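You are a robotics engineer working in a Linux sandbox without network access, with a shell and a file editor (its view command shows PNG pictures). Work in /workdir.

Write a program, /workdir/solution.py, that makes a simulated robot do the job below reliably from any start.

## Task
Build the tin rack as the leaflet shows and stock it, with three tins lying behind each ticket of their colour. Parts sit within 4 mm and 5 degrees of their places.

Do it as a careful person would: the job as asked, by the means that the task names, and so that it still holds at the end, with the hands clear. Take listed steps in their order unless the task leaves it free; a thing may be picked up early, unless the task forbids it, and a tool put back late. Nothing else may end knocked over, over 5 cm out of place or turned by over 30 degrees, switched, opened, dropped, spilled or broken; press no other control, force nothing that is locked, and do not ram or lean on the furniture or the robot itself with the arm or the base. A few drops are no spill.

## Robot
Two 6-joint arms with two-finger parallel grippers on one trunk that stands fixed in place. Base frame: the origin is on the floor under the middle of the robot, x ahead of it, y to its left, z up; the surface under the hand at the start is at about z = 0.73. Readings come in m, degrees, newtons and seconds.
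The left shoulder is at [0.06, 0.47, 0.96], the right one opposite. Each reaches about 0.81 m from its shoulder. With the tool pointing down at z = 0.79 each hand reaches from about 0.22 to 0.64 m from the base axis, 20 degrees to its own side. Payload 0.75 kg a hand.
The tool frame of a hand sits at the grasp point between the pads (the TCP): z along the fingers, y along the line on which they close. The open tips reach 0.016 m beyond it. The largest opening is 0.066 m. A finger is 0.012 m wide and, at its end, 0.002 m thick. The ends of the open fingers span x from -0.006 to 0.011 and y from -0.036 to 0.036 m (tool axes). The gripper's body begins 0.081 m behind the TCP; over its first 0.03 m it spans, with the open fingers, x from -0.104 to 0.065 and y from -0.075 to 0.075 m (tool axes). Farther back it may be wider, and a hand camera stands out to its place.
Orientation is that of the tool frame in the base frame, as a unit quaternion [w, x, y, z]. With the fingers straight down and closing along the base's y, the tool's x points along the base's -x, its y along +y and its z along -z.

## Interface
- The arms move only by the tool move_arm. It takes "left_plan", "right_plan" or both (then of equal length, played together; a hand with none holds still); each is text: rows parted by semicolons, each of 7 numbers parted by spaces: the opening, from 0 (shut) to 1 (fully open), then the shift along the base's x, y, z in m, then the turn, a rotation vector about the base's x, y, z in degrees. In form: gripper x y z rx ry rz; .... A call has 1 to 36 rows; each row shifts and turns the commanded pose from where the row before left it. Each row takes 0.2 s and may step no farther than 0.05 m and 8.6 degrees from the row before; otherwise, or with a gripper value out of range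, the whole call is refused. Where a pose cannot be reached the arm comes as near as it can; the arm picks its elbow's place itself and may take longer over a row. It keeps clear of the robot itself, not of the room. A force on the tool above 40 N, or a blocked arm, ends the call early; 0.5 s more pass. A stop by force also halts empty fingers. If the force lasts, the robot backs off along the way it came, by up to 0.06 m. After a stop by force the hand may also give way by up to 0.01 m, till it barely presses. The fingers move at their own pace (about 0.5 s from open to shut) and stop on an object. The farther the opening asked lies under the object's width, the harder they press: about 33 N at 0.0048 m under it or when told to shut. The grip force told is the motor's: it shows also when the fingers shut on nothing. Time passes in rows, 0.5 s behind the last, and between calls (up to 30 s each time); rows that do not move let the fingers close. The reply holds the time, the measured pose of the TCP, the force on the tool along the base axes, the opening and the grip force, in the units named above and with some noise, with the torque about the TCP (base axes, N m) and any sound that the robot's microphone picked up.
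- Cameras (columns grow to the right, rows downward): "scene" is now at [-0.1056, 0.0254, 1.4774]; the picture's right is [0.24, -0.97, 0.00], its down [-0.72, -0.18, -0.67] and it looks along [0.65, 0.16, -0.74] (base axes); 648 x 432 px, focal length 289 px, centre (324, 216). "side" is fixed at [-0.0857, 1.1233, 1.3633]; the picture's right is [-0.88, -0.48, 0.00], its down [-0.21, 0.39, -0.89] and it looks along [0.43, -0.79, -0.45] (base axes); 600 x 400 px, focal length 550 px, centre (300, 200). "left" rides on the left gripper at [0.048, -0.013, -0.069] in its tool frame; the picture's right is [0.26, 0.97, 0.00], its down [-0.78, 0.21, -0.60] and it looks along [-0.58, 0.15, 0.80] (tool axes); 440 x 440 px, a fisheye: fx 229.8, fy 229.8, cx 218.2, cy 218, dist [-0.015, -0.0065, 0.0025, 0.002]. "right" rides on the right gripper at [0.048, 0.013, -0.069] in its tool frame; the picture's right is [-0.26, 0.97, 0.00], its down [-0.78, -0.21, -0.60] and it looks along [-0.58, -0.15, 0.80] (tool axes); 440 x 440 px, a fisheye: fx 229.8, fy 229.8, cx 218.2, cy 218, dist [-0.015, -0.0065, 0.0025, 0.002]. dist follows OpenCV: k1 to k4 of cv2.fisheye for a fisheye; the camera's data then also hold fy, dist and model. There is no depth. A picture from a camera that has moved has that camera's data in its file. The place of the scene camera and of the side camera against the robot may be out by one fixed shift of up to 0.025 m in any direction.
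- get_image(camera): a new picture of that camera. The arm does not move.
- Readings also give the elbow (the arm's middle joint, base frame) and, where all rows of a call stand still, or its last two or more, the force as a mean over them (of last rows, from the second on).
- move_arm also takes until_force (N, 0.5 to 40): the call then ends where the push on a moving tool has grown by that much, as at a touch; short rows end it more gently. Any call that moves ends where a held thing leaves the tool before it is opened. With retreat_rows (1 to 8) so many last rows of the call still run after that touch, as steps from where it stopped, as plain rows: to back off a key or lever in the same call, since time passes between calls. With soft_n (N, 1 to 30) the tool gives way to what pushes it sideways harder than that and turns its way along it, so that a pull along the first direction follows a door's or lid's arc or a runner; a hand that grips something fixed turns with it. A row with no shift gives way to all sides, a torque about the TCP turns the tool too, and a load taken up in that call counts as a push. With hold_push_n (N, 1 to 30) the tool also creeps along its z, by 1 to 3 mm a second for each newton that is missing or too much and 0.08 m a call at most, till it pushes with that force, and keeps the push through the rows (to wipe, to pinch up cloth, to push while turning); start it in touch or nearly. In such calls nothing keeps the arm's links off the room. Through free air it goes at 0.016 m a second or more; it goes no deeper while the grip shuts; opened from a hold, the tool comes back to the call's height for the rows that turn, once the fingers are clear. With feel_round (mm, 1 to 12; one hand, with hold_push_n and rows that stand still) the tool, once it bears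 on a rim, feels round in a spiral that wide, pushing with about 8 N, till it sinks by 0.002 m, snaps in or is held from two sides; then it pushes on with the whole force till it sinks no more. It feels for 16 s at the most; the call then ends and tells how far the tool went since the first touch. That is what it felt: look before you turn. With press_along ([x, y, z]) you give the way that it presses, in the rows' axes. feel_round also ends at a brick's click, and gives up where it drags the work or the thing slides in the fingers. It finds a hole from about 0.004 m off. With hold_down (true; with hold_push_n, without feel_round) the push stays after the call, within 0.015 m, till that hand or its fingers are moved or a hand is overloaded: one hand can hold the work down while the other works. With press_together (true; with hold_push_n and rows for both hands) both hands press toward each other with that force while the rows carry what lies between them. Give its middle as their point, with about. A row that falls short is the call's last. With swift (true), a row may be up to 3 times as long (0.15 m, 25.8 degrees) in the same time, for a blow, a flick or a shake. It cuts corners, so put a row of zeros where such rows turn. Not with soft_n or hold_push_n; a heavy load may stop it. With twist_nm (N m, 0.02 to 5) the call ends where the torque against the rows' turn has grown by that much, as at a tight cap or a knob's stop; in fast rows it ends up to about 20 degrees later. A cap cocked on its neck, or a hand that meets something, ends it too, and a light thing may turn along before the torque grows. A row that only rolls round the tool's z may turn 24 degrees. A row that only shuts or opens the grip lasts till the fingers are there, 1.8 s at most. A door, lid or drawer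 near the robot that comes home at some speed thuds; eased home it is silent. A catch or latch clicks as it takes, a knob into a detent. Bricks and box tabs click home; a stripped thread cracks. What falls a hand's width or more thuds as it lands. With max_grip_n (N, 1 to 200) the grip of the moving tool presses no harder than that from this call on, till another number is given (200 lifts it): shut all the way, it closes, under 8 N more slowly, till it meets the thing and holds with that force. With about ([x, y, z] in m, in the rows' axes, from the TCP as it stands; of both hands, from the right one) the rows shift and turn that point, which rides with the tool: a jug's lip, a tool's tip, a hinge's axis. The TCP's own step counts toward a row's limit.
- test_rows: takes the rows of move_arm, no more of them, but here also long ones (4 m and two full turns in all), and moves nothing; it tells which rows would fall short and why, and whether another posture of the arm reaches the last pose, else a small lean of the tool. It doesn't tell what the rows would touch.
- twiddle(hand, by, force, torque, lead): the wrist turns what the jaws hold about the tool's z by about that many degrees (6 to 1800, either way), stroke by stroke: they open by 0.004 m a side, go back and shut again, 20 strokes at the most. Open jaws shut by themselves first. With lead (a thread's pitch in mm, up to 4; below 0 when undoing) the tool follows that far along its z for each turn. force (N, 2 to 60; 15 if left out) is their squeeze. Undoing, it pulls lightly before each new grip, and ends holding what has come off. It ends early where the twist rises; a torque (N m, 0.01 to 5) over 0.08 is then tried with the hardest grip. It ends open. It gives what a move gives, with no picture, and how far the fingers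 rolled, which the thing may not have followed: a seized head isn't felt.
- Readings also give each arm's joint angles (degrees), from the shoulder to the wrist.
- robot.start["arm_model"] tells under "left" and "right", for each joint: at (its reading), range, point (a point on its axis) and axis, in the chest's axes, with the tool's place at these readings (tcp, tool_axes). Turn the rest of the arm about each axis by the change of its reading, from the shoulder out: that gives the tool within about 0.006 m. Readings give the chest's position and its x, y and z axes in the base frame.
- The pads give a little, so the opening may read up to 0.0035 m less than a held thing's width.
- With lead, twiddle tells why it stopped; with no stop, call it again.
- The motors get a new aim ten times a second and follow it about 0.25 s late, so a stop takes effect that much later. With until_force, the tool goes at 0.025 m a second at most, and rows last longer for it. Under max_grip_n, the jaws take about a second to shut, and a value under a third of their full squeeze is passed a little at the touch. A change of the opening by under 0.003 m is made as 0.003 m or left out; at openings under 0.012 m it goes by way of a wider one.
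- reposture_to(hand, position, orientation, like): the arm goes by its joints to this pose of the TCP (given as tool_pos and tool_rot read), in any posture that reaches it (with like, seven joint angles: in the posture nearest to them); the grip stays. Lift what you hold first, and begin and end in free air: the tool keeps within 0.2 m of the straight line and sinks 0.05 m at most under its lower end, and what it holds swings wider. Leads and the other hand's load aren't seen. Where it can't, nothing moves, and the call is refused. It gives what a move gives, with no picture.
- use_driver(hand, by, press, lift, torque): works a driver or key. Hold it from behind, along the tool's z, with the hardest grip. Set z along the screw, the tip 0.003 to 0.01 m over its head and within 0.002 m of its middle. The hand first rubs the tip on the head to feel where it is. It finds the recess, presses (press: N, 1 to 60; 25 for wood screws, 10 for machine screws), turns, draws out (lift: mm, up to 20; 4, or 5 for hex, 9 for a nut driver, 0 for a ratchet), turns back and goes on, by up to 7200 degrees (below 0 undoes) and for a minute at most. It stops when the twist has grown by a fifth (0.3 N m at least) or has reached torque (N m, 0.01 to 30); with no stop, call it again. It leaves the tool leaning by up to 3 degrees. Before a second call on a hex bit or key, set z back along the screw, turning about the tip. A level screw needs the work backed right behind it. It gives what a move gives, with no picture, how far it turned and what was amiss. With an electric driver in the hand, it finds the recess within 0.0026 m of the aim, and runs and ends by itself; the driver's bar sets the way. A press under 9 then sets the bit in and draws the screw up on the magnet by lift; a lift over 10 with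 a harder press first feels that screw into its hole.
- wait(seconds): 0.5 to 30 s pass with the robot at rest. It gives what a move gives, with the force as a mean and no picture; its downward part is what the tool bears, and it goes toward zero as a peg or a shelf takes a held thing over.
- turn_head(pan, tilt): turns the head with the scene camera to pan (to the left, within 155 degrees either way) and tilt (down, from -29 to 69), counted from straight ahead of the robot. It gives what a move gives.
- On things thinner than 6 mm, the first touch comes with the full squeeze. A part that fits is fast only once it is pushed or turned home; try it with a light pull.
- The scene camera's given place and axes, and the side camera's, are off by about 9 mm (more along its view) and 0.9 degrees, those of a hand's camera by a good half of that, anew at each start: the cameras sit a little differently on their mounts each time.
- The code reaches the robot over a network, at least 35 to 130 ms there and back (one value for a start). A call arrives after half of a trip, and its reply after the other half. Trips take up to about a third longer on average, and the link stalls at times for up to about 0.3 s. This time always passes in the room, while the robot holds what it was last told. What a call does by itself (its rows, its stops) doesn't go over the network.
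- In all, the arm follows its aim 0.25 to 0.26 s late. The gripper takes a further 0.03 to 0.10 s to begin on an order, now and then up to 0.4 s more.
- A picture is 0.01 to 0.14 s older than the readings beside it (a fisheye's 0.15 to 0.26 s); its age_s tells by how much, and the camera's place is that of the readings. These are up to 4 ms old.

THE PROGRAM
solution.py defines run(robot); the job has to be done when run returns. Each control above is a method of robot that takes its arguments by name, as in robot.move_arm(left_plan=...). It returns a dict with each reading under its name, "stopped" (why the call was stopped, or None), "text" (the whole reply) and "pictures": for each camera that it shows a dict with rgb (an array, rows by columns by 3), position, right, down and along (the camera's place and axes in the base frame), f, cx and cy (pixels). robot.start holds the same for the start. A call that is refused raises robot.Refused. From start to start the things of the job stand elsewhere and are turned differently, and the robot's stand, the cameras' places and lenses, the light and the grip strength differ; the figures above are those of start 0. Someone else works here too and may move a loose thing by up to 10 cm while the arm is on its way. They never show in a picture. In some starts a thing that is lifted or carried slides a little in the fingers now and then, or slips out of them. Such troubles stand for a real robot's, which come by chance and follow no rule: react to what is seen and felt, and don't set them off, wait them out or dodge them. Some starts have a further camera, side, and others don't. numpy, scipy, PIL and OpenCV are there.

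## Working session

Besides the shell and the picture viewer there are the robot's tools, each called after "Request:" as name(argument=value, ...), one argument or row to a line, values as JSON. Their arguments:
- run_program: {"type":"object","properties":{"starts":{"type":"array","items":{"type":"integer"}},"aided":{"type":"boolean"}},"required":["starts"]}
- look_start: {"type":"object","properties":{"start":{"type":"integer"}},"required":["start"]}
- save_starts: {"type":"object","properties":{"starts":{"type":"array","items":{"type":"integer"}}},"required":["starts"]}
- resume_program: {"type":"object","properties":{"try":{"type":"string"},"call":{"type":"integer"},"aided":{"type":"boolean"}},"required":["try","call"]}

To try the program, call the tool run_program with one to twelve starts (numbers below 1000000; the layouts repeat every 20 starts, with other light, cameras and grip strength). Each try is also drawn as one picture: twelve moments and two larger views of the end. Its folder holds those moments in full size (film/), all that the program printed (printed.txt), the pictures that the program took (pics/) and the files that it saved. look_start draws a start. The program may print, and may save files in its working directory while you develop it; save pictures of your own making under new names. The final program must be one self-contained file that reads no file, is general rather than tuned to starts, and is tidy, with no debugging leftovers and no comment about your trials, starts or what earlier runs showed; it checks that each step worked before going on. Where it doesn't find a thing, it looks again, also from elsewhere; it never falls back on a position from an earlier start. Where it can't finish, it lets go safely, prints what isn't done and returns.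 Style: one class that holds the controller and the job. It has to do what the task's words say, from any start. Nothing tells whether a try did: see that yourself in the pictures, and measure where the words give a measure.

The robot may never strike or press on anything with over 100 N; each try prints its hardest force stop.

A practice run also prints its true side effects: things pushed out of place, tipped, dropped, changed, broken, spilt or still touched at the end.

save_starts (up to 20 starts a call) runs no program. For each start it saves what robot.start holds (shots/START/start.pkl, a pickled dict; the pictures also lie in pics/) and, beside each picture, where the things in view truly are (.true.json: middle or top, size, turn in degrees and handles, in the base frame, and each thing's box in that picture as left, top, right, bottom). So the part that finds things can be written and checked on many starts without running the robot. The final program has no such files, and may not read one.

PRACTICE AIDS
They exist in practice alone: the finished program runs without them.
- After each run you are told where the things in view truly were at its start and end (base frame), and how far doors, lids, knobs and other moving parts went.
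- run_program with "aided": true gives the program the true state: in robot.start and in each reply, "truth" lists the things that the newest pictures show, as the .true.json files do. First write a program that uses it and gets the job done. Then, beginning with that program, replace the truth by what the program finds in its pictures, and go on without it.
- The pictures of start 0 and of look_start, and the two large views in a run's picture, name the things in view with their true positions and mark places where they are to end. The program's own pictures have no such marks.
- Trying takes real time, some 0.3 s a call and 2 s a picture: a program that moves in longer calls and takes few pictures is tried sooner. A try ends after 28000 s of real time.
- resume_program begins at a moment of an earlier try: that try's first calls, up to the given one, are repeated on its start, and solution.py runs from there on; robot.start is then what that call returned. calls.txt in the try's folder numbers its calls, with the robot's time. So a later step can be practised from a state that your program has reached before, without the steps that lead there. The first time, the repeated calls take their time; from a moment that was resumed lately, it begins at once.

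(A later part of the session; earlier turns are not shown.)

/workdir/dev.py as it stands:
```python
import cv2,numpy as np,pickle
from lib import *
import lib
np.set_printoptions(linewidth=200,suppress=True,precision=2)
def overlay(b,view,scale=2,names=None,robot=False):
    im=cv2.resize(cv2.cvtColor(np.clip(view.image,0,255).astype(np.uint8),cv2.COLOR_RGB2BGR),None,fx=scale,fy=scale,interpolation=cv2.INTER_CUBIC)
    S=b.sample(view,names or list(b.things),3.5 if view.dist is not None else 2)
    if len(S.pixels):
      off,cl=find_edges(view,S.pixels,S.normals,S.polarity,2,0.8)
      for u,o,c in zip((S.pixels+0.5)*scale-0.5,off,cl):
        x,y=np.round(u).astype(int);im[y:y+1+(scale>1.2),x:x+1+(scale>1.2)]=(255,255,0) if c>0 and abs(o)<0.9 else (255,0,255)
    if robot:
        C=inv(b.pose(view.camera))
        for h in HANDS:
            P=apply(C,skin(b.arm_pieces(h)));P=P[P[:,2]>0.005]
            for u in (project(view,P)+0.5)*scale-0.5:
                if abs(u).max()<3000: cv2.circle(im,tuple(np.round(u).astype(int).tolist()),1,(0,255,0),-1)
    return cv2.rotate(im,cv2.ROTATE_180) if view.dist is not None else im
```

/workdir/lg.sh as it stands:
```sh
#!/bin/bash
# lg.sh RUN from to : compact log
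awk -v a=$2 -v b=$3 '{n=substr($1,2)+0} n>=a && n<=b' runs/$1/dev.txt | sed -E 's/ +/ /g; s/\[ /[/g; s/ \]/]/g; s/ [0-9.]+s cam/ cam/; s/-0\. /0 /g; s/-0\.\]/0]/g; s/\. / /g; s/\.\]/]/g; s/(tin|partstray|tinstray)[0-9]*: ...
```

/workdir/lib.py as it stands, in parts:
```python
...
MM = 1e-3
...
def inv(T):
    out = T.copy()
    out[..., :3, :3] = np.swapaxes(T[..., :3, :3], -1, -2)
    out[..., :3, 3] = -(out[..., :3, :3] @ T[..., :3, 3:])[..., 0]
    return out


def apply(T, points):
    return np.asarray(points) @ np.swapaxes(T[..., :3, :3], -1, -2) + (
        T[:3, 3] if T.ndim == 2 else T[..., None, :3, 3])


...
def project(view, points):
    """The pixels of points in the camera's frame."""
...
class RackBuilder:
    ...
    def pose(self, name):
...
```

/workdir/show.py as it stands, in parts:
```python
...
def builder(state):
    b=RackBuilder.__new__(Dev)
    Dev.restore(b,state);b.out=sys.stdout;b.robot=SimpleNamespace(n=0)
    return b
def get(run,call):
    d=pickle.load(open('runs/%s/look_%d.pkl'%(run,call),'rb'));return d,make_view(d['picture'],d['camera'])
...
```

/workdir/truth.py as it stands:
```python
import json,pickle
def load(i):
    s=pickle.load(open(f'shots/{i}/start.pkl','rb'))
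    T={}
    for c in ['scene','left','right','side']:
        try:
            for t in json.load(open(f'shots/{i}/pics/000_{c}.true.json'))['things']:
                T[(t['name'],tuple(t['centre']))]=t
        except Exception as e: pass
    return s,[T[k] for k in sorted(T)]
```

```bash
cd /workdir; cat runs/009_start1/dev.txt; cat > /tmp/a.py <<'E'
import pickle, numpy as np, itertools
np.set_printoptions(linewidth=220, suppress=True, precision=0)
L=pickle.load(open('runs/009_start1/log.pkl','rb'))
D=np.pi/180
for tag,g in itertools.groupby(L,key=lambda l:l['tag']):
    g=list(g)
    if tag in('off','tour'): continue
    if len(g)==1: print(tag,'lag',(g[0]['cmd']-g[0]['q'])/D*100); continue
    print(tag)
    for j in range(6):
        d=np.array([(l['q']-l['q0'])[j] for l in g])/D*100
        if abs(d).max()>4: print('  q%d dq'%(j+1),d,' lag',np.array([(l['cmd']-l['q'])[j] for l in g])/D*100)
E
python3 /tmp/a.py
```

```text
sync lag [ 13. -70. -72.  -4. -51.  20.]
still
  q2 dq [9. 1. 3. 0. 1. 3.]  lag [-79. -80. -83. -83. -84. -87.]
  q3 dq [-9. -2. -7. -1. -2. -7.]  lag [-63. -61. -53. -53. -51. -44.]
  q5 dq [-8. -2.  2. -1. -2.  2.]  lag [-43. -42. -44. -43. -41. -43.]
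  q6 dq [1. 0. 1. 0. 0. 7.]  lag [19. 19. 18. 18. 18. 11.]
resync
q5
  q1 dq [-0.  0. -2. -0.  1. -0. -0.  1.  1.  0. -1.  1.  0.  5.  0.  1.]  lag [6. 6. 9. 9. 7. 7. 8. 7. 7. 6. 8. 7. 7. 2. 2. 1.]
  q2 dq [ 1. -2.  4. -3. -0.  0.  0.  2. -0. -0.  0.  2.  5. -2.  3.  1.]  lag [ -91.  -89.  -93.  -91.  -90.  -90.  -90.  -92.  -92.  -92.  -92.  -94.  -99.  -97.  -99. -101.]
  q3 dq [  1.   5.  -4.   5.  11.   2.   3.  -3.   1.  -1.  -1.  -6. -35.   6.  -2.  -3.]  lag [-41. -46. -42. -48. -59. -60. -63. -60. -61. -60. -59. -53. -18. -24. -22. -19.]
  q4 dq [  5.  -0. -10.   3.  -2.  -0. -12.   0.   0.  12.   6.   0.  -2.  -7.  -0.   0.]  lag [-3. -3.  7.  5.  7.  7. 19. 19. 19.  7.  1.  1.  3. 10. 10. 10.]
  q5 dq [-19.  -4.  13.  -2.   0.   1.  24.   5.   1.  11.  -1.  11.   7. -36.   1.   6.]  lag [-13.   1.  -1.  10.  20.  29.  15.  20.   9. -12. -21. -42. -60. -33. -45. -60.]
q5 rep
  q1 dq [ 0.  0.  1. -0. -2.  2. -1.  1. -5. -0.  0.  1.  1.  1.  0.  2.]  lag [1. 1. 1. 1. 3. 0. 1. 0. 5. 5. 5. 5. 4. 2. 2. 0.]
  q2 dq [ 3. -5.  1.  1.  2. -1.  3. -4.  0.  2.  1.  0.  4.  1.  1. -1.]  lag [-104.  -99.  -99. -100. -103. -102. -105. -101. -102. -104. -105. -105. -109. -111. -112. -111.]
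  q3 dq [ -7.  10.   1.   0.  46. -20.  -6.   7.  -3.  -6.  -2.  -1.  -9. -11.  -2.   2.]  lag [-12. -22. -23. -23. -69. -48. -43. -50. -47. -41. -39. -38. -29. -18. -16. -19.]
  q4 dq [ 0.  0.  0.  0. -1. -6. -0.  0. 17. -0.  0.  0. -2.  1.  0. 20.]  lag [ 10.  10.  10.  10.  11.  17.  17.  17.   0.   0.   0.  -0.   2.   1.   1. -18.]
  q5 dq [  2. -18.   0.  -1. -35.  81.   3. -21.   6.  22.  -2.  -1.   4.  -3.  -2. -48.]  lag [-52. -24. -14.  -3.  42. -30. -22.   8.  -8. -40. -48. -58. -72. -79. -88. -50.]
q4
  q3 dq [ 3. -1.  1.  0.  0. -0.  0. -1. -5.  5.  0.  1.]  lag [-22. -21. -21. -21. -21. -21. -21. -20. -15. -20. -20. -21.]
  q4 dq [-11.   2.  10.   0.  -0.   0.   6.   0.  -0.   0.  -0.  -0.]  lag [  3.  11.  11.  21.  31.  41.  25.  15.   5.  -5. -15. -25.]
  q5 dq [-17. -11.  -2.   0.  -1.  11.   0.  -1.   4.  -4.  -1.   0.]  lag [-33. -22. -21. -21. -20. -31. -31. -30. -34. -30. -30. -30.]
sync lag [  27. -187.   20.   10.  -25.   19.]
still
  q2 dq [-4. -4. -2. -0. -2. -2.]  lag [-183. -179. -177. -176. -175. -173.]
  q3 dq [10.  6.  2.  1.  1.  4.]  lag [10.  5.  3.  3.  2. -2.]
  q5 dq [-10.  -4.   2.   0.   1.  -3.]  lag [-15. -10. -12. -12. -13. -10.]
resync
q5
  q1 dq [ 1.  2. -1.  2.  1.  1.  0. -2.  3.  0. -6.  3. -0.  1.  1.  2.]  lag [20. 17. 18. 16. 15. 14. 14. 15. 12. 11. 18. 14. 15. 14. 12. 11.]
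  q2 dq [-1. -5. -2. -0. -1. -2. -3.  2. -2. -2. -2. -1. -0. -0. -4. -0.]  lag [-167. -161. -159. -159. -158. -156. -153. -155. -153. -150. -149. -147. -147. -147. -143. -143.]
  q3 dq [11.  3.  4.  1. -0.  1. 12. -2.  1. -1. -1.  0. -4. -2.  1. -2.]  lag [-16. -19. -23. -24. -23. -24. -36. -35. -35. -35. -34. -34. -30. -28. -29. -27.]
  q4 dq [ 0.  1. -0. -3.  1.  0. -1. -1. -7. -0.  9.  1. -2.  1.  5.  4.]  lag [ 8.  6.  7.  9.  9.  8. 10. 10. 17. 17.  8.  7.  8.  8.  3. -2.]
  q5 dq [ -9.   4.  -3.  48.   0.   1.  -5.  54.  -1.  -0. -58.   8.  14.  -0. -58.  19.]  lag [  8.  15.  27. -11.  -1.   8.  23. -20. -29. -38.   9.  -9. -33. -43.   5. -23.]
  q6 dq [  0.   1.  -0.   8.   0.   0.   0. -11.   9.   4.  -4.   1.   0.   0.   6.   4.]  lag [17. 16. 16.  9.  9.  8.  8. 19. 10.  6.  9.  9.  8.  8.  2. -2.]
q5 rep
  q3 dq [-1. -0.  3. -2.  0.  1.  4.  4.  0. -4. -1. -1.  1.  2. -4. -2.]  lag [-27. -26. -30. -27. -27. -28. -32. -36. -36. -32. -32. -31. -31. -34. -30. -28.]
  q4 dq [ -0.   1.  -0.  -3.  -2.   0.  -0.  20.   0.   1. -18.  -0.  -1.   0.  -1. -21.]  lag [ -1.  -2.  -2.   1.   3.   3.   3. -17. -17. -18.  -0.   0.   1.   1.   2.  23.]
  q5 dq [  0.   0.  -8.  17.  -0.   0.  -2.  51.   0.  17. -35.   0.  -4.  -1.   6. -25.]  lag [-14.  -4.  14.   7.  17.  26.  38.  -3. -13. -40. -15. -25. -31. -41. -57. -41.]
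  q6 dq [ -0.   0.  -0. -11.   7.   0.  -0.   1.   0.  -0.   0.  -0.   0.   0.   0.  -0.]  lag [-1. -2. -2.  9.  2.  2.  2.  0.  0.  1.  1.  1.  0.  0. -0.  0.]
q4
  q4 dq [13.  0.  1.  0. 51.  6.  0.  0.  0.  0.  0. -9.]  lag [ 20.  29.  38.  48.   7.  11.   1.  -9. -19. -29. -39. -40.]
  q5 dq [ -0.   0.  -9.   0. -19.  -0.   1.   0.   0.   1.  -6.   5.]  lag [-41. -41. -32. -32. -13. -13. -13. -13. -14. -14.  -9. -13.]
  q6 dq [  1.   0.  -0.   0.   3.  -2.   0.   0.   0.   0.  -0. -13.]  lag [-1. -1. -1. -1. -4. -2. -2. -2. -3. -3. -3. 10.]
sync
  q1 dq [   -0. -1488.]  lag [ 5. -8.]
  q2 dq [  -1. 2816.]  lag [-120.  -63.]
  q3 dq [   -0. -5092.]  lag [-26. -91.]
  q4 dq [  0. -12.]  lag [-40. -28.]
  q5 dq [   1. 2290.]  lag [-14. -20.]
  q6 dq [    0. -1487.]  lag [10. -3.]
home lag [-26. -64. -79.   1. -47. -31.]
home lag [-48. -94. -32.   7. -70. -52.]
home lag [ -42.  -43. -125.    8.  -24.  -43.]
home lag [-34. -60. -89.   2. -40. -51.]
home lag [-24. -62. -83. -39. -34. -42.]
home lag [ -50.  -58. -101.   18.  -18.  -53.]
home lag [ -22.  -18. -188.  -38.   29.  -41.]
home lag [-38. -92. -29.  -3. -69. -73.]
home lag [-32. -72. -61. -20. -19. -21.]
sync lag [-32. -74. -60. -20. -18. -21.]
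home lag [-44. -62. -94.   6. -36. -50.]
home lag [ -26.  -15. -153.  -21.   38.  -33.]
home lag [-28. -95. -35. -20. -53. -20.]
```

```bash
cd /workdir; ./lg.sh 007_start6 237 272 200; echo; ./lg.sh 007_start3 189 222 200
```

```text
[237 414] look right cam [-0.4 0 0.1][0 -0.1 0] base:37/0.68 header21:53/0.77 header 21[0.8 1.3 -0.5][0 -0.2 -0.5] 
[237 414] DONE header 21 [-0.4 0 -0.8][0.2 0.1 0] 33s
[237 414] MARK bring ticket 5 to y=-81
[237 414] TAKE left ticket 5 u0.0 y0.0 z33.0 p30.0 roll 0
[238 419] l move [290 119 829] err [-1.3 -4.2 -0.4] [0.4 0.2 -0.2] F [-2.5 6.8 0.5] gap 17.7 
[239 419] look left cam [0.6 0.1 0][-0.4 -0.2 0.5] base:88/0.90 ticket5:24/0.83 base[-0.2 -0.1 0][0 0 0.1] 
[240 420] l move [307 122 778] err [2.6 -2 0.4] [-0.5 -0.2 0.2] F [-0.4 -0.3 3] gap 17.7 
[241 422] took gap 0.7 force 33 u3.1 y0.0 z33.3 p30.3
[242 423] l touch [307 122 805] err [-0.2 0.2 2] [0 0.2 -0.1] F [1.3 -5 -5] gap 0.7 
[242 423] PLACE left ticket 5 u3.1 y0.0 z33.3 p30.3
[243 429] l move [364 -136 872] err [2 2 4.4] [-0.7 -0.5 0.1] F [-2.3 2.9 2.1] gap 0.7 off [2.3 2 56.2][-0.5 -0.8 -0.1]
[244 429] look left cam [0.4 0.6 0.1][0 -0.1 -0.1] base:42/0.74 ticket5:29/0.76 ticket 5[0.1 0.2 0.1][0.4 0.3 0.3] off [3.2 3.5 55.5][-0.1 -1.3 0.2]
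[245 436] r move [209 -149 914] err [-0.8 0.7 -0.7] [0.1 0 0] F [-0.2 1.4 3.2] gap 66.0 
[246 437] l move [362 -136 842] err [-0.5 1.8 -3.7] [0.4 0.2 0.2] F [1.7 -2.8 2.9] gap 0.7 off [-0.7 2.1 26.3][0.4 0.2 0.2]
[247 437] look right cam [0.1 -0.6 -0.3][0 -0.1 0] base:148/0.89 ticket5:19/0.84 ticket 5[-0.8 0 0][0 0.4 0] off [-0.7 2.8 26.3][0.8 0.2 0.3]
[248 437] look left cam [0.2 0.1 -0.2][0 0 0] base:57/0.67 ticket5:29/0.83 ticket 5[0.2 0 0.1][0 0 0.3] off [-0.2 3.5 25.8][0.9 0.1 0.5]
[249 440] l touch [362 -140 821] err [0.2 -1.5 11.1] [-0.7 -0.1 0] F [0.1 -0.2 10.5] gap 0.7 off [0.3 -2 6.1][-0.7 -0.1 0]
[250 445] l touch [363 -141 821] err [0.7 -2.8 11.3] [-0.6 -0.2 0.2] F [1.3 -1.4 3.9] gap 0.7 off [0.8 -3.2 6.3][-0.6 -0.2 0.1]
[251 445] look right cam [-0.1 0 -0.1][0 0 0] base:149/0.91 ramp3:31/0.42 ticket5:7/0.86 off [0.8 -2.7 6.3][-0.6 -0.2 0.1]
[252 445] look left cam [-0.2 -0.2 -0.3][0 0 0] base:41/0.90 ticket5:11/0.91 off [1 -2 5.7][-0.5 -0.2 0.1]
[253 447] l touch [360 -137 852] err [-2 1.8 -5.2] [0.7 0.5 0] F [-0.5 1.3 -4.9] gap 0.7 off [-2.5 2.2 36.9][0.7 0.5 0]
[253 447] PLACE left ticket 5 u3.4 y-0.0 z33.1 p30.9
[254 448] l move [362 -139 872] err [-0.2 0 4.8] [0.1 -0.2 -0.1] F [-5.5 8.9 -2.4] gap 0.7 off [-0.1 0.1 56.8][0.1 -0.2 -0.1]
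[255 448] look left cam [-0.5 0.4 -0.9][0.3 0.2 0] base:51/0.78 header21:32/0.31 ticket5:29/0.72 ticket 5[0 0 0.7][-0.1 0.2 0.1] off [-0.5 1.5 56.1][0.7 0 0]
[256 450] r move [210 -151 916] err [0.5 -1.1 0.9] [0 0.2 0.1] F [-0.5 -0.8 -4.3] gap 66.0 
[257 452] l move [359 -137 835] err [-2.9 2.3 -9.4] [1 0.5 -0.2] F [-10.4 15.4 0.8] gap 0.7 off [-3.4 2.8 20.8][1 0.5 -0.2]
[258 452] look right cam [0 0 -0.1][0 0 0] base:149/0.92 ticket5:17/0.71 ticket 5[-0.5 0 0.8][0 0.1 0] off [-3.4 3.2 21.6][1 0.5 -0.2]
[259 452] look left cam [0.5 -0.6 0.7][-0.1 -0.2 -0.1] base:56/0.75 ticket5:20/0.70 ticket 5[-0.7 0 -1][0 0.5 0.1] off [-1.9 4.1 21.1][1.6 0.3 -0.2]
[260 454] l touch [363 -141 821] err [0.4 -1.8 11.1] [-0.5 -0.1 0] F [-1 2.8 10.4] gap 0.7 off [0.4 -2.1 6.2][-0.5 -0.1 0]
[261 460] l touch [363 -144 822] err [0.4 -4.1 12] [-1 -0.4 -0.2] F [6.2 -7.8 3.9] gap 0.7 off [0.8 -4.8 7][-1 -0.4 -0.2]
[262 460] look right cam [0 0 0.1][0 0 0] base:149/0.90 ramp3:32/0.12 ticket5:7/0.71 base[0.4 -0.2 0][0 0 0.1] off [0.3 -4.5 6.9][-1 -0.4 -0.3]
[263 460] look left cam [0.1 -0.1 -0.1][0 0 0] base:39/0.87 ticket5:10/0.80 off [1.1 -3.6 6.2][-0.9 -0.4 -0.2]
[264 462] l touch [362 -141 851] err [-0.6 -0.9 -5.5] [0.1 0.2 0.1] F [0.1 0.1 -5] gap 0.7 off [-0.7 -0.8 36.6][0.1 0.2 0.1]
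[264 462] PLACE left ticket 5 u4.1 y-0.1 z32.7 p31.7
[265 463] l move [362 -141 862] err [-0.5 -0.8 -4.8] [0.4 0.3 0.1] F [-0.6 0.4 -4.4] gap 0.7 off [-0.7 -0.5 47.3][0.4 0.3 0.1]
[266 463] look left cam [0.1 0.2 0][0 0 0] base:42/0.71 ticket5:30/0.80 ticket 5[0.2 0 0.7][0 0.3 0] off [-0.1 0.1 47.7][0.7 0.3 0.1]
[267 465] r move [209 -150 914] err [-0.5 0.3 -1.2] [-0.1 0.2 -0.2] F [-0.1 0.8 2.3] gap 66.0 
[268 467] l move [363 -139 843] err [0 0.4 -1.2] [0 0.1 -0.3] F [3.5 -7.2 1] gap 0.7 off [0 0.4 28.9][0 0.1 -0.2]
[269 467] look right cam [0 0 0][0 0 0] base:148/0.91 ticket5:19/0.95 ticket 5[-1.1 0 -0.8][0 1.7 0] off [-0.1 1.5 28.1][1.6 0.1 -0.2]
[270 467] look left cam [0.1 -0.1 -0.1][0 0 0] base:41/0.78 ticket5:32/0.78 ticket 5[-0.1 0 0][0 0.1 0] off [0.5 2.2 27.4][1.8 0 -0.3]
[271 469] l touch [363 -142 821] err [0.5 -2 11.2] [-0.6 -0.2 0.2] F [-1.6 3.7 8.8] gap 0.7 off [0.6 -2.4 6.2][-0.6 -0.2 0.2]
[272 474] l touch [363 -142 821] err [0.2 -2.1 11.2] [-0.9 -0.5 -0.1] F [8.3 -12.6 2.4] gap 0.7 off [0.7 -2.7 6.2][-0.9 -0.5 0]

[189 325] look left cam [0 0 -0.3][0 0 -0.1] header21:51/0.86 header 21[0.1 0.2 0.5][0.8 0 0] 
[189 325] DONE header 21 [0.4 -0.1 -0.6][-0.2 -0.4 0] 44s
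[189 325] MARK bring ticket 5 to y=-81
[189 325] TAKE left ticket 5 u0.0 y0.0 z30.0 p10.0 roll 0
[190 330] l move [308 231 830] err [-1.3 0.7 1] [0.2 0.1 -0.7] F [4.7 -4.3 -2.5] gap 18.0 
[191 330] look left cam [0.8 -0.4 -1][-0.1 -0.1 0] ticket5:28/0.86 ticket 5[0.2 -0.1 0][0 0 0.1] 
[192 332] l move [315 231 773] err [0.3 1.5 -1.6] [0.1 0.2 0.1] F [0 -0.9 3.1] gap 18.0 
[193 333] took gap 0.7 force 28 u0.6 y0.0 z28.4 p10.0
[194 334] l touch [316 230 799] err [0.7 -1.4 1.5] [-0.5 -0.2 0.1] F [-0.1 -0.2 -5.3] gap 0.7 
[194 334] PLACE left ticket 5 u0.6 y0.0 z28.4 p10.0
[195 338] r move [356 -517 1020] err [-4 3.4 -0.2] [0.1 -0.2 0.2] F [4.1 0.5 0.4] gap 65.9 
[196 343] l move [384 -34 866] err [-2.7 -5.4 3.1] [-0.7 0.1 -0.6] F [-8.4 10.8 -0.2] gap 0.7 off [-2.3 -5.4 55.4][-0.6 0 -0.6]
[197 343] look left cam [0 -0.1 -0.4][-0.1 0 0] base:77/0.81 ticket5:35/0.80 ticket 5[0.1 -0.2 -0.7][-0.1 0.1 -0.1] off [-2 -6.2 53.7][-0.7 0.1 -0.6]
[198 348] r move [235 -36 915] err [0.5 3.4 -1] [0.3 0 0.5] F [-1.4 -6 1.9] gap 65.9 
[199 350] l move [389 -27 841] err [2.6 2.2 -0.1] [-0.1 -0.2 0.7] F [0.6 -1.4 2] gap 0.7 off [2.7 2.2 30][-0.1 -0.2 0.6]
[200 350] look right cam [0.6 0.4 -0.5][-0.1 -0.1 0] base:139/0.98 ticket5:19/0.89 ticket 5[0.9 0 0.2][0 -0.2 0] off [2.7 1.3 30.2][-0.3 -0.2 0.6]
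[201 350] look left cam [0.1 -0.2 0][0.1 0 0] base:94/0.64 ticket5:34/0.97 ticket 5[-0.3 0 -0.2][0 -0.1 -0.1] off [3.2 1 29.4][-0.5 -0.2 0.6]
[202 352] l touch [387 -30 817] err [0.5 -0.8 10.3] [-0.4 -0.3 0.1] F [-8.7 11.9 13.5] gap 0.7 off [0.9 -1.1 5.4][-0.4 -0.3 0.1]
[203 356] l touch [387 -30 817] err [0.6 -1.1 10.5] [-0.6 -0.3 0.2] F [6.5 -5.6 5.6] gap 0.7 off [0.9 -1.6 5.5][-0.7 -0.3 0.2]
[204 356] look right cam [0.1 -0.1 -0.1][0 0 0] base:138/0.99 ticket5:7/0.86 off [0.6 -1.2 5.5][-0.7 -0.3 0.2]
[205 356] look left cam [0.1 -0.2 -0.1][0 0 0] base:81/0.57 ticket5:16/0.81 ticket 5[0 0 0.2][0 -0.3 0] off [1.1 -2 5.2][-1 -0.3 0.2]
[206 358] l touch [387 -29 850] err [-0.2 0.2 -3.3] [0.2 0.5 0.1] F [-0.3 0 -3.2] gap 0.7 off [-0.6 0.4 38.7][0.2 0.5 0.1]
[206 358] PLACE left ticket 5 u0.2 y0.2 z29.0 p9.4
[207 359] l move [386 -28 860] err [-0.7 1 -3.6] [0.2 0.5 0.2] F [1.4 -0.2 -4.2] gap 0.7 off [-1.1 1.2 48.4][0.2 0.5 0.2]
[208 359] look left cam [-0.1 0 -0.2][0 0 0] base:98/0.72 ticket5:37/0.76 ticket 5[-0.8 0 -0.3][0 1.2 0] off [-0.5 1.5 47.6][1.3 0.4 0.1]
[209 361] r move [236 -39 914] err [1 0.8 -2.4] [-0.4 -0.1 0.1] F [1.2 8.8 -2.3] gap 65.9 
[210 363] l move [387 -29 842] err [0.1 0.7 0.2] [0 -0.1 0] F [0.5 -2.5 2.3] gap 0.7 off [0.2 0.8 30.3][0 -0.1 0]
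[211 363] look right cam [0.1 0 0][0 0 0] base:136/0.99 ticket5:19/0.95 ticket 5[0.5 0 0.6][0 -0.1 0] off [0.2 0.3 31][0 -0.1 0]
[212 363] look left cam [0 -0.1 -0.1][0 0 0] base:92/0.66 ticket5:34/0.88 ticket 5[-0.1 0 -0.1][0 -0.6 -0.1] off [0.8 -0.1 30.5][-0.6 -0.1 0]
[213 365] l touch [387 -30 817] err [0.3 -0.9 10.7] [-0.5 -0.3 -0.1] F [1.8 2.8 13.4] gap 0.7 off [0.6 -1.2 5.7][-0.5 -0.3 -0.1]
[214 369] l touch [387 -30 817] err [0.4 -1 10.9] [-0.5 -0.3 0.2] F [-3.6 7 1.7] gap 0.7 off [0.7 -1.3 5.9][-0.5 -0.3 0.2]
[215 369] look right cam [0.1 0 -0.1][0 0 0] base:136/0.99 ticket5:7/0.71 base[0.1 -0.4 0][0 0 0] off [0.6 -0.9 5.9][-0.6 -0.3 0.2]
[216 369] look left cam [0 -0.4 -0.1][0 0 0] base:78/0.54 ticket5:16/0.62 ticket 5[-0.2 0 0.2][0 0.2 0] off [1 -1.5 5.8][-0.5 -0.3 0.2]
[217 371] l touch [386 -29 852] err [-0.9 0.9 -1.1] [0.1 0 0.2] F [0.6 -1 -3.6] gap 0.7 off [-1 1 41][0 0 0.2]
[217 371] PLACE left ticket 5 u0.4 y0.2 z28.6 p10.2
[218 372] l move [387 -30 862] err [-0.4 0.2 -1.3] [0 0 0.2] F [1.5 -4 -3.9] gap 0.7 off [-0.4 0.2 50.7][0 0 0.1]
[219 372] look left cam [0.1 0.1 -0.2][0 0.1 0] base:96/0.67 ticket5:36/0.86 ticket 5[-0.3 0 -0.3][0 0.6 -0.1] off [0 0.2 50][0.5 0 0.1]
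[220 374] r move [236 -41 915] err [0.5 -0.3 -1] [-0.2 0.1 0] F [0.9 7.6 -2.5] gap 65.9 
[221 375] l move [386 -30 843] err [-1.1 -0.2 2.2] [-0.2 -0.2 0.1] F [0.6 -1.7 3.5] gap 0.7 off [-0.9 -0.4 32.3][-0.2 -0.2 0]
[222 375] look right cam [0.2 -0.1 -0.1][0 0 0] base:134/0.99 ticket5:19/0.79 ticket 5[0.7 0 0.7][0 -0.3 0] off [-0.9 -1 33.1][-0.5 -0.2 0]
```

```bash
cd /workdir; ./lg.sh 007_start8 185 222 200; echo; grep -n "partstray\|parts tray" runs/007_start1/dev.txt | head -0; cat > /tmp/b.py <<'E'
import pickle,glob,sys,re,numpy as np
sys.path.insert(0,'.')
from lib import *
import __main__
run=sys.argv[1]
prev=None
for f in sorted(glob.glob('runs/%s/look_*.pkl'%run),key=lambda f:int(re.findall(r'look_(\d+)',f)[0])):
    d=pickle.load(open(f,'rb')); T=d['after']['frames']['parts tray'].local
    m=d['matches'].get('parts tray')
    if m and m[0]>10: print(d['call'],d['camera'],m[0],'%.2f'%m[1],T[:2,3]*1e3,'%.1f'%np.degrees(np.arctan2(T[1,0],T[0,0])),end=' | ')
E
python3 /tmp/b.py 007_start1
```

```text
[185 312] look left cam [0.1 0.2 -0.2][0.1 0 0] divider10:23/1.00 divider 10[0.3 0.7 -0.4][-0.1 -0.2 -0.4] 
[185 312] DONE divider 10 [0.1 0 -0.7][0.2 0 0] 70s
[185 312] MARK bring divider 9 to y=-40
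[185 312] TAKE left divider 9 u15.0 y0.0 z51.6 p30.0f roll 0
[186 317] l move [562 361 858] err [2.4 3.1 2.6] [-0.3 -0.7 0] F [2.9 0 3.1] gap 22.2 
[187 317] look left cam [0.9 -0.1 -0.3][0 0.2 -0.2] base:80/0.91 divider9:131/0.92 divider 9[0 0 0.1][0.2 0 0] base[0.1 0 0][0 0 0] 
[188 319] l move [559 346 805] err [0.4 0.1 1.5] [0 -0.6 0.2] F [3 0.3 2.7] gap 22.2 
[189 320] took gap 5.1 force 22 u15.2 y0.0 z52.8 p30.0f
[190 322] l touch [557 347 827] err [-1.2 1.4 -2.7] [0.5 0.4 0] F [-1.5 1 -4.3] gap 5.1 
[190 322] PLACE left divider 9 u15.2 y0.0 z52.8 p30.0f
[191 326] r move [358 -524 1023] err [-1.8 -4.2 3.3] [-0.8 -0.1 -0.7] F [5.3 0 0.7] gap 66.0 
[193 337] l move [496 -10 848] err [-3.5 -2.4 1.8] [-0.2 -0.5 -0.1] F [2.4 -3.4 2.1] gap 5.1 off [-2.9 -2.9 42.1][-0.1 -0.5 0.1]
[194 337] look left cam [-0.1 -0.9 0.1][-0.1 0 -0.2] divider9:52/0.88 divider 9[0.3 0 0.3][0 -0.3 -0.1] base[-0.3 0.1 0][0 0 0] off [-2.3 -2.2 42.3][0 -0.6 -0.1]
[195 342] r move [440 -145 890] err [-1.6 0.8 -3.2] [-0.3 0.4 0.1] F [0.5 0 2.5] gap 66.0 
[196 343] l move [500 -7 824] err [1.3 0.2 1] [-0.2 0 0.3] F [1.4 -3.5 2.3] gap 5.1 off [1.3 0 19][-0.2 0 0.4]
[197 343] look right cam [-0.3 0.3 -0.5][0 -0.1 -0.1] base:144/0.83 divider9:89/0.69 divider 9[-1.9 0.1 -0.4][0.1 0.6 0] off [-0.6 0.3 18.5][-0.2 0.6 0.3]
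[198 343] look left cam [0.1 -0.3 0][0 0.1 0] divider9:54/0.91 divider 9[-0.4 0 0.2][0 -0.1 0] off [-0.6 2.2 18.5][0.1 0.8 0.4]
[199 346] l touch [502 -10 816] err [1.3 -3.3 14.9] [-0.4 -1.1 -0.1] F [-3.7 5.5 11.6] gap 5.1 off [2.4 -3.6 9.7][-0.4 -1.1 -0.1]
[200 351] l touch [503 -11 815] err [2.7 -3.6 14.8] [-0.9 -1.5 -0.3] F [8.8 -12.8 3.4] gap 5.1 off [4.2 -4.5 9.5][-0.9 -1.5 -0.3]
[201 351] look right cam [0.1 0.1 -0.2][0 0 0] base:130/0.88 divider9:79/0.59 divider 9[-0.5 0 0.4][0 1.4 0] base[0.2 0 0][0 0 0.1] off [3.5 -4.3 10][-0.9 -0.1 -0.3]
[202 351] look left cam [0.1 0 0.1][0 0 0] divider9:55/0.35 off [3.7 -2.4 9.8][-0.7 0.1 -0.2]
[203 352] l touch [498 -7 831] err [-1.8 -0.1 -4.5] [0.3 0.3 -0.1] F [11.3 -15.9 -3.3] gap 5.1 off [-2.1 0.3 25.6][0.3 0.3 -0.1]
[203 352] PLACE left divider 9 u16.3 y0.1 z52.7 p31.7f
[204 354] l move [499 -6 842] err [-1 1.3 -3.9] [0.4 0.1 -0.1] F [4.2 -6 -4.8] gap 5.1 off [-1.1 1.8 36.1][0.4 0.1 -0.1]
[205 354] look left cam [-0.1 -0.3 -0.1][0 0 0] divider9:53/0.91 divider 9[0.4 0.1 0.6][0.1 -0.1 0.1] off [-0.4 3.7 36.4][0.7 0.1 0.1]
[206 355] r move [441 -147 893] err [-0.3 -0.4 -0.5] [-0.3 -0.2 0.3] F [-1.3 0.5 -5.3] gap 66.0 
[207 357] l move [500 -8 824] err [0.8 -0.9 1.3] [-0.2 -0.3 0.1] F [1.4 -1.9 1.5] gap 5.1 off [1.1 -1.1 19.2][-0.2 -0.3 0.1]
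[208 357] look right cam [-0.1 -0.1 -0.2][0 0 0] base:139/0.86 divider9:95/0.71 divider 9[-0.7 0.1 0.2][0 0.1 0] off [0.4 -0.8 19.5][-0.1 -0.2 0.1]
[209 357] look left cam [-0.1 -0.3 0][0 0 0] divider9:53/0.92 off [0.5 1.1 19.5][0.1 0 0.2]
[210 359] l touch [503 -11 815] err [2.6 -4 15.6] [-1 -1.1 -0.1] F [-0.7 -2.6 10.8] gap 5.1 off [3.6 -4.9 10.4][-1 -1 -0.1]
[211 364] l touch [504 -12 815] err [3.6 -5.1 15.4] [-0.9 -1.1 -0.4] F [8 -11.3 4.4] gap 5.1 off [4.7 -5.9 10.2][-0.9 -1.1 -0.4]
[212 364] look right cam [0 0.1 -0.1][0 0 0] base:121/0.88 divider9:79/0.76 divider 9[-1.9 0 -0.3][0 1 0] base[0.2 -0.2 0][0 0 0] off [2.5 -5.7 9.8][-0.9 -0.1 -0.4]
[213 364] look left cam [0.1 -0.1 0.1][0 0 0] divider9:56/0.41 divider 9[-0.1 0 0][0.1 0 0] off [2.9 -3.8 9.8][-0.6 0 -0.3]
[214 366] l touch [500 -8 832] err [-1.4 -0.7 -3] [0.4 0.4 0] F [10.6 -12.5 -3.5] gap 5.1 off [-1.8 -0.2 27.1][0.4 0.4 0]
[214 366] PLACE left divider 9 u18.0 y0.2 z52.3 p32.6f
[215 367] l move [499 -4 836] err [-2.7 3 -9.4] [1.4 1 0] F [-0.5 -0.2 -5.4] gap 5.1 off [-3.7 4.5 30.8][1.4 1 0]
[216 367] look left cam [0.2 -0.2 -0.4][0 0 -0.1] divider9:56/0.91 divider 9[0.3 -0.1 0.4][0 -0.2 0] off [-2.8 6.3 30.7][1.5 1 0]
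[217 368] r move [443 -146 893] err [1.4 -0.1 -0.7] [0.2 0.1 -0.5] F [0.4 0.2 3.2] gap 66.0 
[218 370] l move [503 -9 830] err [1.5 -1.8 7.8] [-1 -0.6 0.6] F [1.2 -1.2 2.3] gap 5.1 off [2.1 -2.8 25.7][-1 -0.6 0.6]
[219 370] look right cam [0.1 0 0][0 0 0.1] base:138/0.84 divider9:93/0.73 divider 9[1.6 0 0.1][0 0.4 0] base[-0.1 0 0][0 0 0] off [3.8 -2.6 25.8][-1 -0.2 0.6]
[220 370] look left cam [-0.2 -0.1 0.3][0 0 0] divider9:53/0.92 divider 9[0 0 -0.2][0 0 0] off [4.2 -0.7 25.8][-0.7 -0.1 0.5]
[221 372] l touch [502 -12 814] err [2.7 -5.1 14.6] [-0.8 -1.4 -0.3] F [0.2 -2.4 9.6] gap 5.1 off [4 -5.9 9.4][-0.8 -1.4 -0.3]
[222 377] l touch [503 -13 814] err [3.8 -5.9 14.8] [-0.9 -1.2 -0.4] F [9 -11.8 2.2] gap 5.1 off [4.9 -6.9 9.6][-1 -1.2 -0.4]

3 scene camera 38 0.61 [446.3 370.5] 0.5 | 5 left camera 39 0.56 [450.9 347.1] 0.2 | 9 left camera 23 0.96 [453.5 345.3] 0.1 | 11 left camera 30 0.90 [453.8 344.9] 0.1 | 13 left camera 56 0.45 [454.8 345. ] 0.1 | 19 right camera 14 1.00 [454.8 345.2] 0.1 | 80 left camera 35 0.91 [454.9 344.3] -0.1 | 102 left camera 25 1.00 [455.2 344.2] -0.1 | 108 left camera 13 0.62 [455.2 344.3] -0.1 | 111 right camera 30 0.70 [455.2 344.3] -0.1 | 112 left camera 11 0.18 [455.1 344.4] -0.1 | 114 right camera 42 0.64 [455.1 344.4] -0.1 | 119 right camera 41 0.83 [455.1 344.4] -0.1 | 120 left camera 14 0.50 [455.1 344.5] -0.1 | 130 left camera 21 1.00 [455.1 344.4] -0.1 | 133 left camera 21 1.00 [455.1 344.4] -0.1 | 138 left camera 21 1.00 [455.1 344.4] -0.1 | 141 left camera 25 0.96 [454.9 344.5] -0.1 | 147 left camera 18 0.56 [454.9 344.5] -0.1 | 150 right camera 26 0.96 [454.9 344.6] -0.1 | 151 left camera 16 0.81 [454.9 344.6] -0.1 | 154 right camera 29 0.97 [454.9 344.6] -0.1 | 155 left camera 15 0.87 [454.9 344.6] -0.1 | 158 left camera 17 0.29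 [454.9 344.6] -0.1 | 161 right camera 41 0.83 [454.9 344.7] -0.1 | 162 left camera 16 0.75 [454.9 344.6] -0.1 | 165 right camera 41 0.93 [454.9 344.7] -0.1 | 166 left camera 15 0.80 [454.9 344.7] -0.1 | 169 left camera 18 0.22 [454.9 344.7] -0.1 | 172 right camera 34 0.97 [454.8 344.7] -0.1 | 173 left camera 16 0.81 [454.8 344.6] -0.1 | 175 right camera 34 0.97 [454.8 344.6] -0.1 | 176 left camera 14 1.00 [454.8 344.7] -0.1 | 180 right camera 34 1.00 [454.8 344.7] -0.1 | 181 left camera 19 0.42 [454.8 344.6] -0.1 | 203 left camera 52 0.50 [454.  344.9] -0.0 | 288 scene camera 18 0.00 [453.9 344.9] 0.0 | 
```

```bash
cd /workdir; ls runs/007_start1 | grep -v "look_\|state_"; ls runs/007_start1/film; cat show.py; python3 show.py 007_start1 1.5 3 288 203 211 2>&1 | tail -3
```

```text
calls.txt
dev.txt
film
film.png
moves.pkl
pics
printed.txt
solution.py
00_0s.png
01_25s.png
02_47s.png
03_80s.png
04_102s.png
05_130s.png
06_167s.png
07_215s.png
08_259s.png
09_327s.png
10_390s.png
11_456s.png
"""show.py RUN out.png scale call...  : overlays of looks (suffix b = state before)"""
import sys,glob
from dev import *
from truth import load
def builder(state):
    b=RackBuilder.__new__(Dev)
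    Dev.restore(b,state);b.out=sys.stdout;b.robot=SimpleNamespace(n=0)
    return b
def get(run,call):
    d=pickle.load(open('runs/%s/look_%d.pkl'%(run,call),'rb'));return d,make_view(d['picture'],d['camera'])
def tile(ims,cols):
    h=max(i.shape[0] for i in ims);w=max(i.shape[1] for i in ims)
    ims=[np.pad(i,((0,h-i.shape[0]),(0,w-i.shape[1]),(0,0))) for i in ims]
    ims+=[np.zeros_like(ims[0])]*(-len(ims)%cols)
    return np.vstack([np.hstack(ims[i:i+cols]) for i in range(0,len(ims),cols)])
if __name__=='__main__':
    run,scale=sys.argv[1],float(sys.argv[2]);ims=[]
    for c in sys.argv[3:]:
        raw=c.endswith('r');rob=c.endswith('g')
        d,v=get(run,int(c.rstrip('brg')));b=builder(d['before' if c.endswith('b') else 'after'])
        if raw:
            im=cv2.resize(cv2.cvtColor(d['picture']['rgb'],cv2.COLOR_RGB2BGR),None,fx=scale,fy=scale,interpolation=cv2.INTER_CUBIC)
            if v.dist is not None: im=cv2.rotate(im,cv2.ROTATE_180)
        else: im=overlay(b,v,scale,robot=rob)
        im=np.ascontiguousarray(im);cv2.putText(im,c+' '+d['camera'][0],(3,18),0,0.6,(255,255,255),2);ims.append(im)
    cv2.imwrite('v/s.png',tile(ims,max(1,min(len(ims),int(1800/ims[0].shape[1])))))
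    d=pickle.load(open('runs/%s/look_%d.pkl'%(run,call),'rb'));return d,make_view(d['picture'],d['camera'])
                  ~~~~^^^^^^^^^^^^^^^^^^^^^^^^^^^^^^^^^^^^^^^
FileNotFoundError: [Errno 2] No such file or directory: 'runs/007_start1/look_211.pkl'
```

```bash
cd /workdir; python3 show.py 007_start1 1.35 3 288 203 210 2>&1 | tail -3
```

```text
(no output)
```

View /workdir/v/s.png

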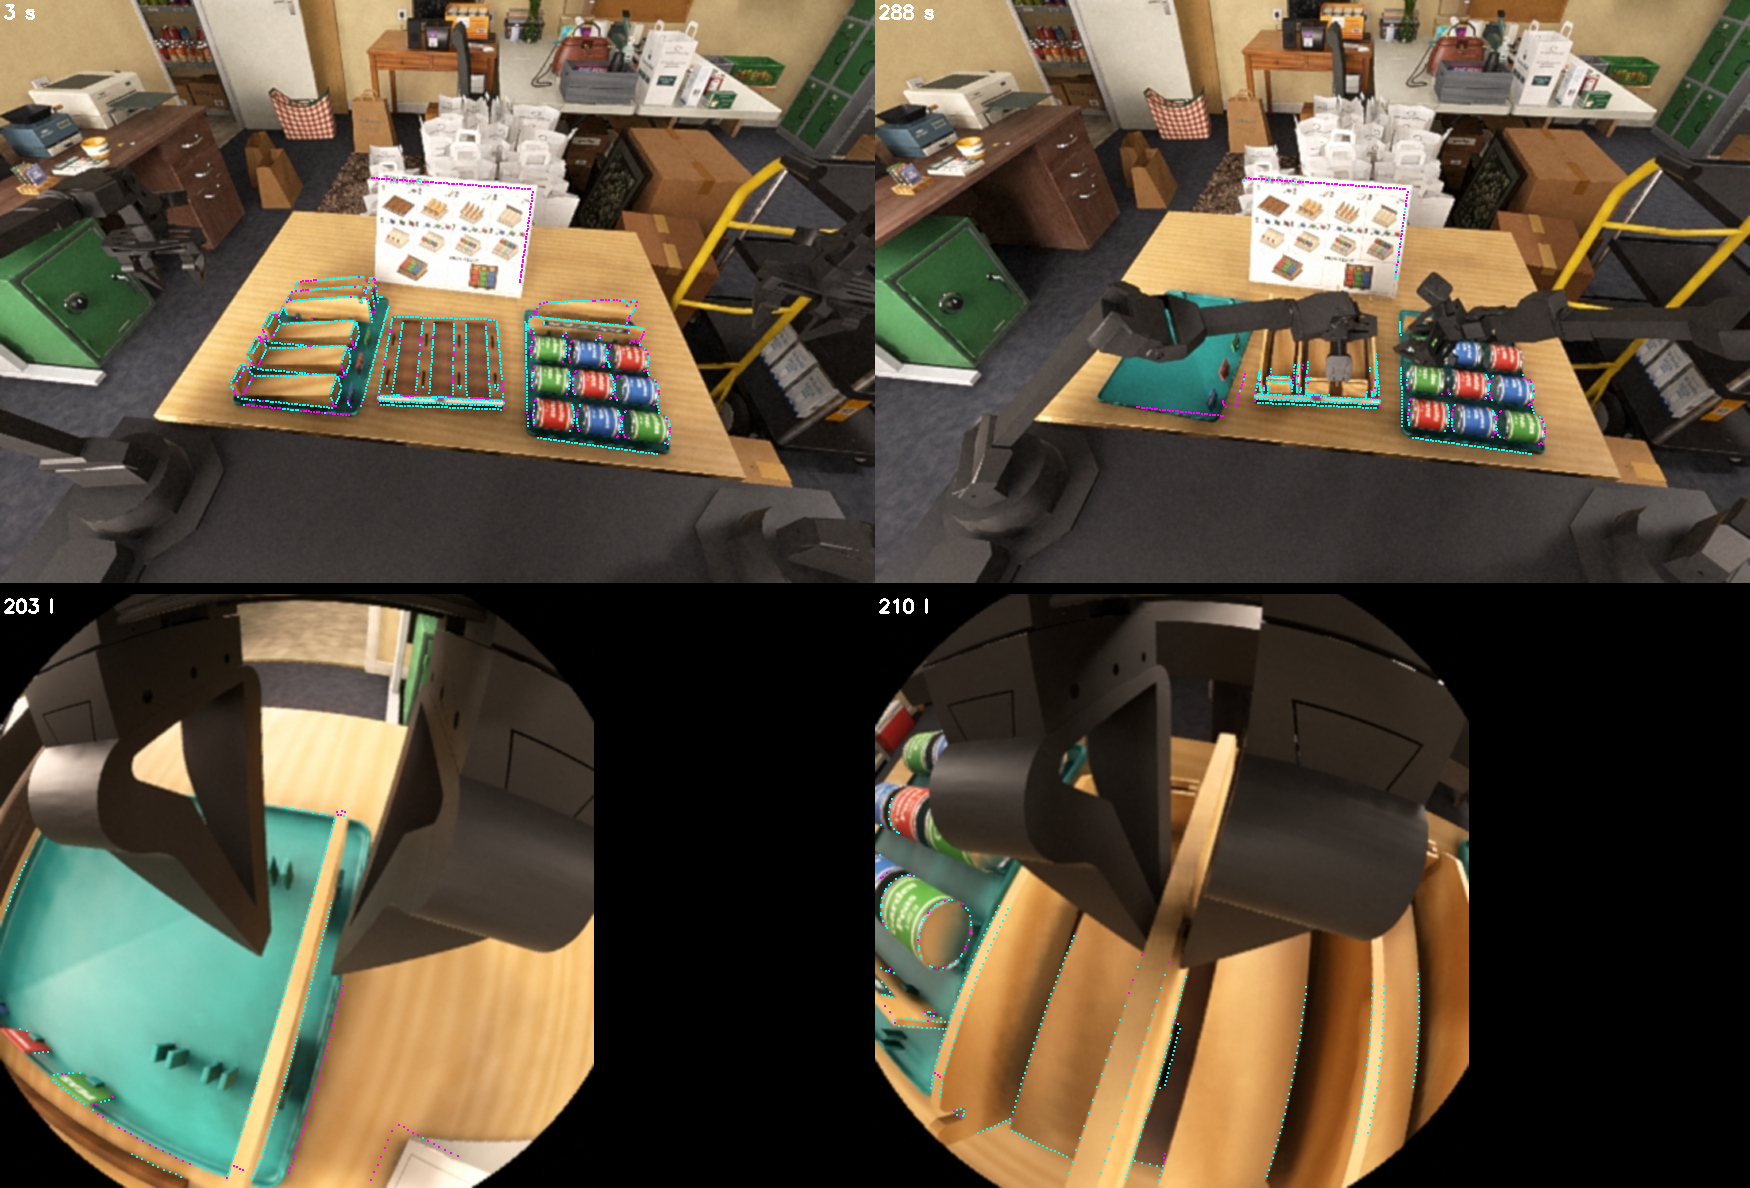

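```bash
cd /workdir; cat dev.py | head -60; cat > /tmp/c.py <<'E'
import sys; sys.path.insert(0,'.')
from show import *
def ortho(run,call,frame,origin,ux,uy,w,h,s=5):
    d,v=get(run,call); b=builder(d['after'])
    gx,gy=np.meshgrid(np.arange(w*s)/s,np.arange(h*s)/s)
    P=(np.array(origin)+gx[...,None]*np.array(ux)+gy[...,None]*np.array(uy))*MM
    px=project(v,apply(inv(b.pose(v.camera))@b.pose(frame),P.reshape(-1,3))).reshape(h*s,w*s,2).astype(np.float32)
    im=cv2.remap(cv2.cvtColor(d['picture']['rgb'],cv2.COLOR_RGB2BGR),px[...,0],px[...,1],cv2.INTER_CUBIC)
    for k in range(0,w,10): cv2.line(im,(k*s,0),(k*s,8 if k%50 else 20),(0,0,255),1)
    for k in range(0,h,10): cv2.line(im,(0,k*s),(w*s,k*s),(0,0,255),1)
    return im
if __name__=='__main__':
    ims=[ortho('007_start1',203,'parts tray',(79.3-3,140,54),(0,-1,0),(0,0,-1),280,60),ortho('007_start1',203,'parts tray',(115.3-3,140,54),(0,-1,0),(0,0,-1),280,60),
     ortho('007_start1',203,'parts tray',(170,140,4),(0,-1,0),(-1,0,0),280,110)]
    cv2.imwrite('v/s.png',np.vstack(ims))
E
cp /tmp/c.py ortho.py; python3 ortho.py
```

```text
import cv2,numpy as np,pickle
from lib import *
import lib
np.set_printoptions(linewidth=200,suppress=True,precision=2)
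def overlay(b,view,scale=2,names=None,robot=False):
    im=cv2.resize(cv2.cvtColor(np.clip(view.image,0,255).astype(np.uint8),cv2.COLOR_RGB2BGR),None,fx=scale,fy=scale,interpolation=cv2.INTER_CUBIC)
    S=b.sample(view,names or list(b.things),3.5 if view.dist is not None else 2)
    if len(S.pixels):
      off,cl=find_edges(view,S.pixels,S.normals,S.polarity,2,0.8)
      for u,o,c in zip((S.pixels+0.5)*scale-0.5,off,cl):
        x,y=np.round(u).astype(int);im[y:y+1+(scale>1.2),x:x+1+(scale>1.2)]=(255,255,0) if c>0 and abs(o)<0.9 else (255,0,255)
    if robot:
        C=inv(b.pose(view.camera))
        for h in HANDS:
            P=apply(C,skin(b.arm_pieces(h)));P=P[P[:,2]>0.005]
            for u in (project(view,P)+0.5)*scale-0.5:
                if abs(u).max()<3000: cv2.circle(im,tuple(np.round(u).astype(int).tolist()),1,(0,255,0),-1)
    return cv2.rotate(im,cv2.ROTATE_180) if view.dist is not None else im
```

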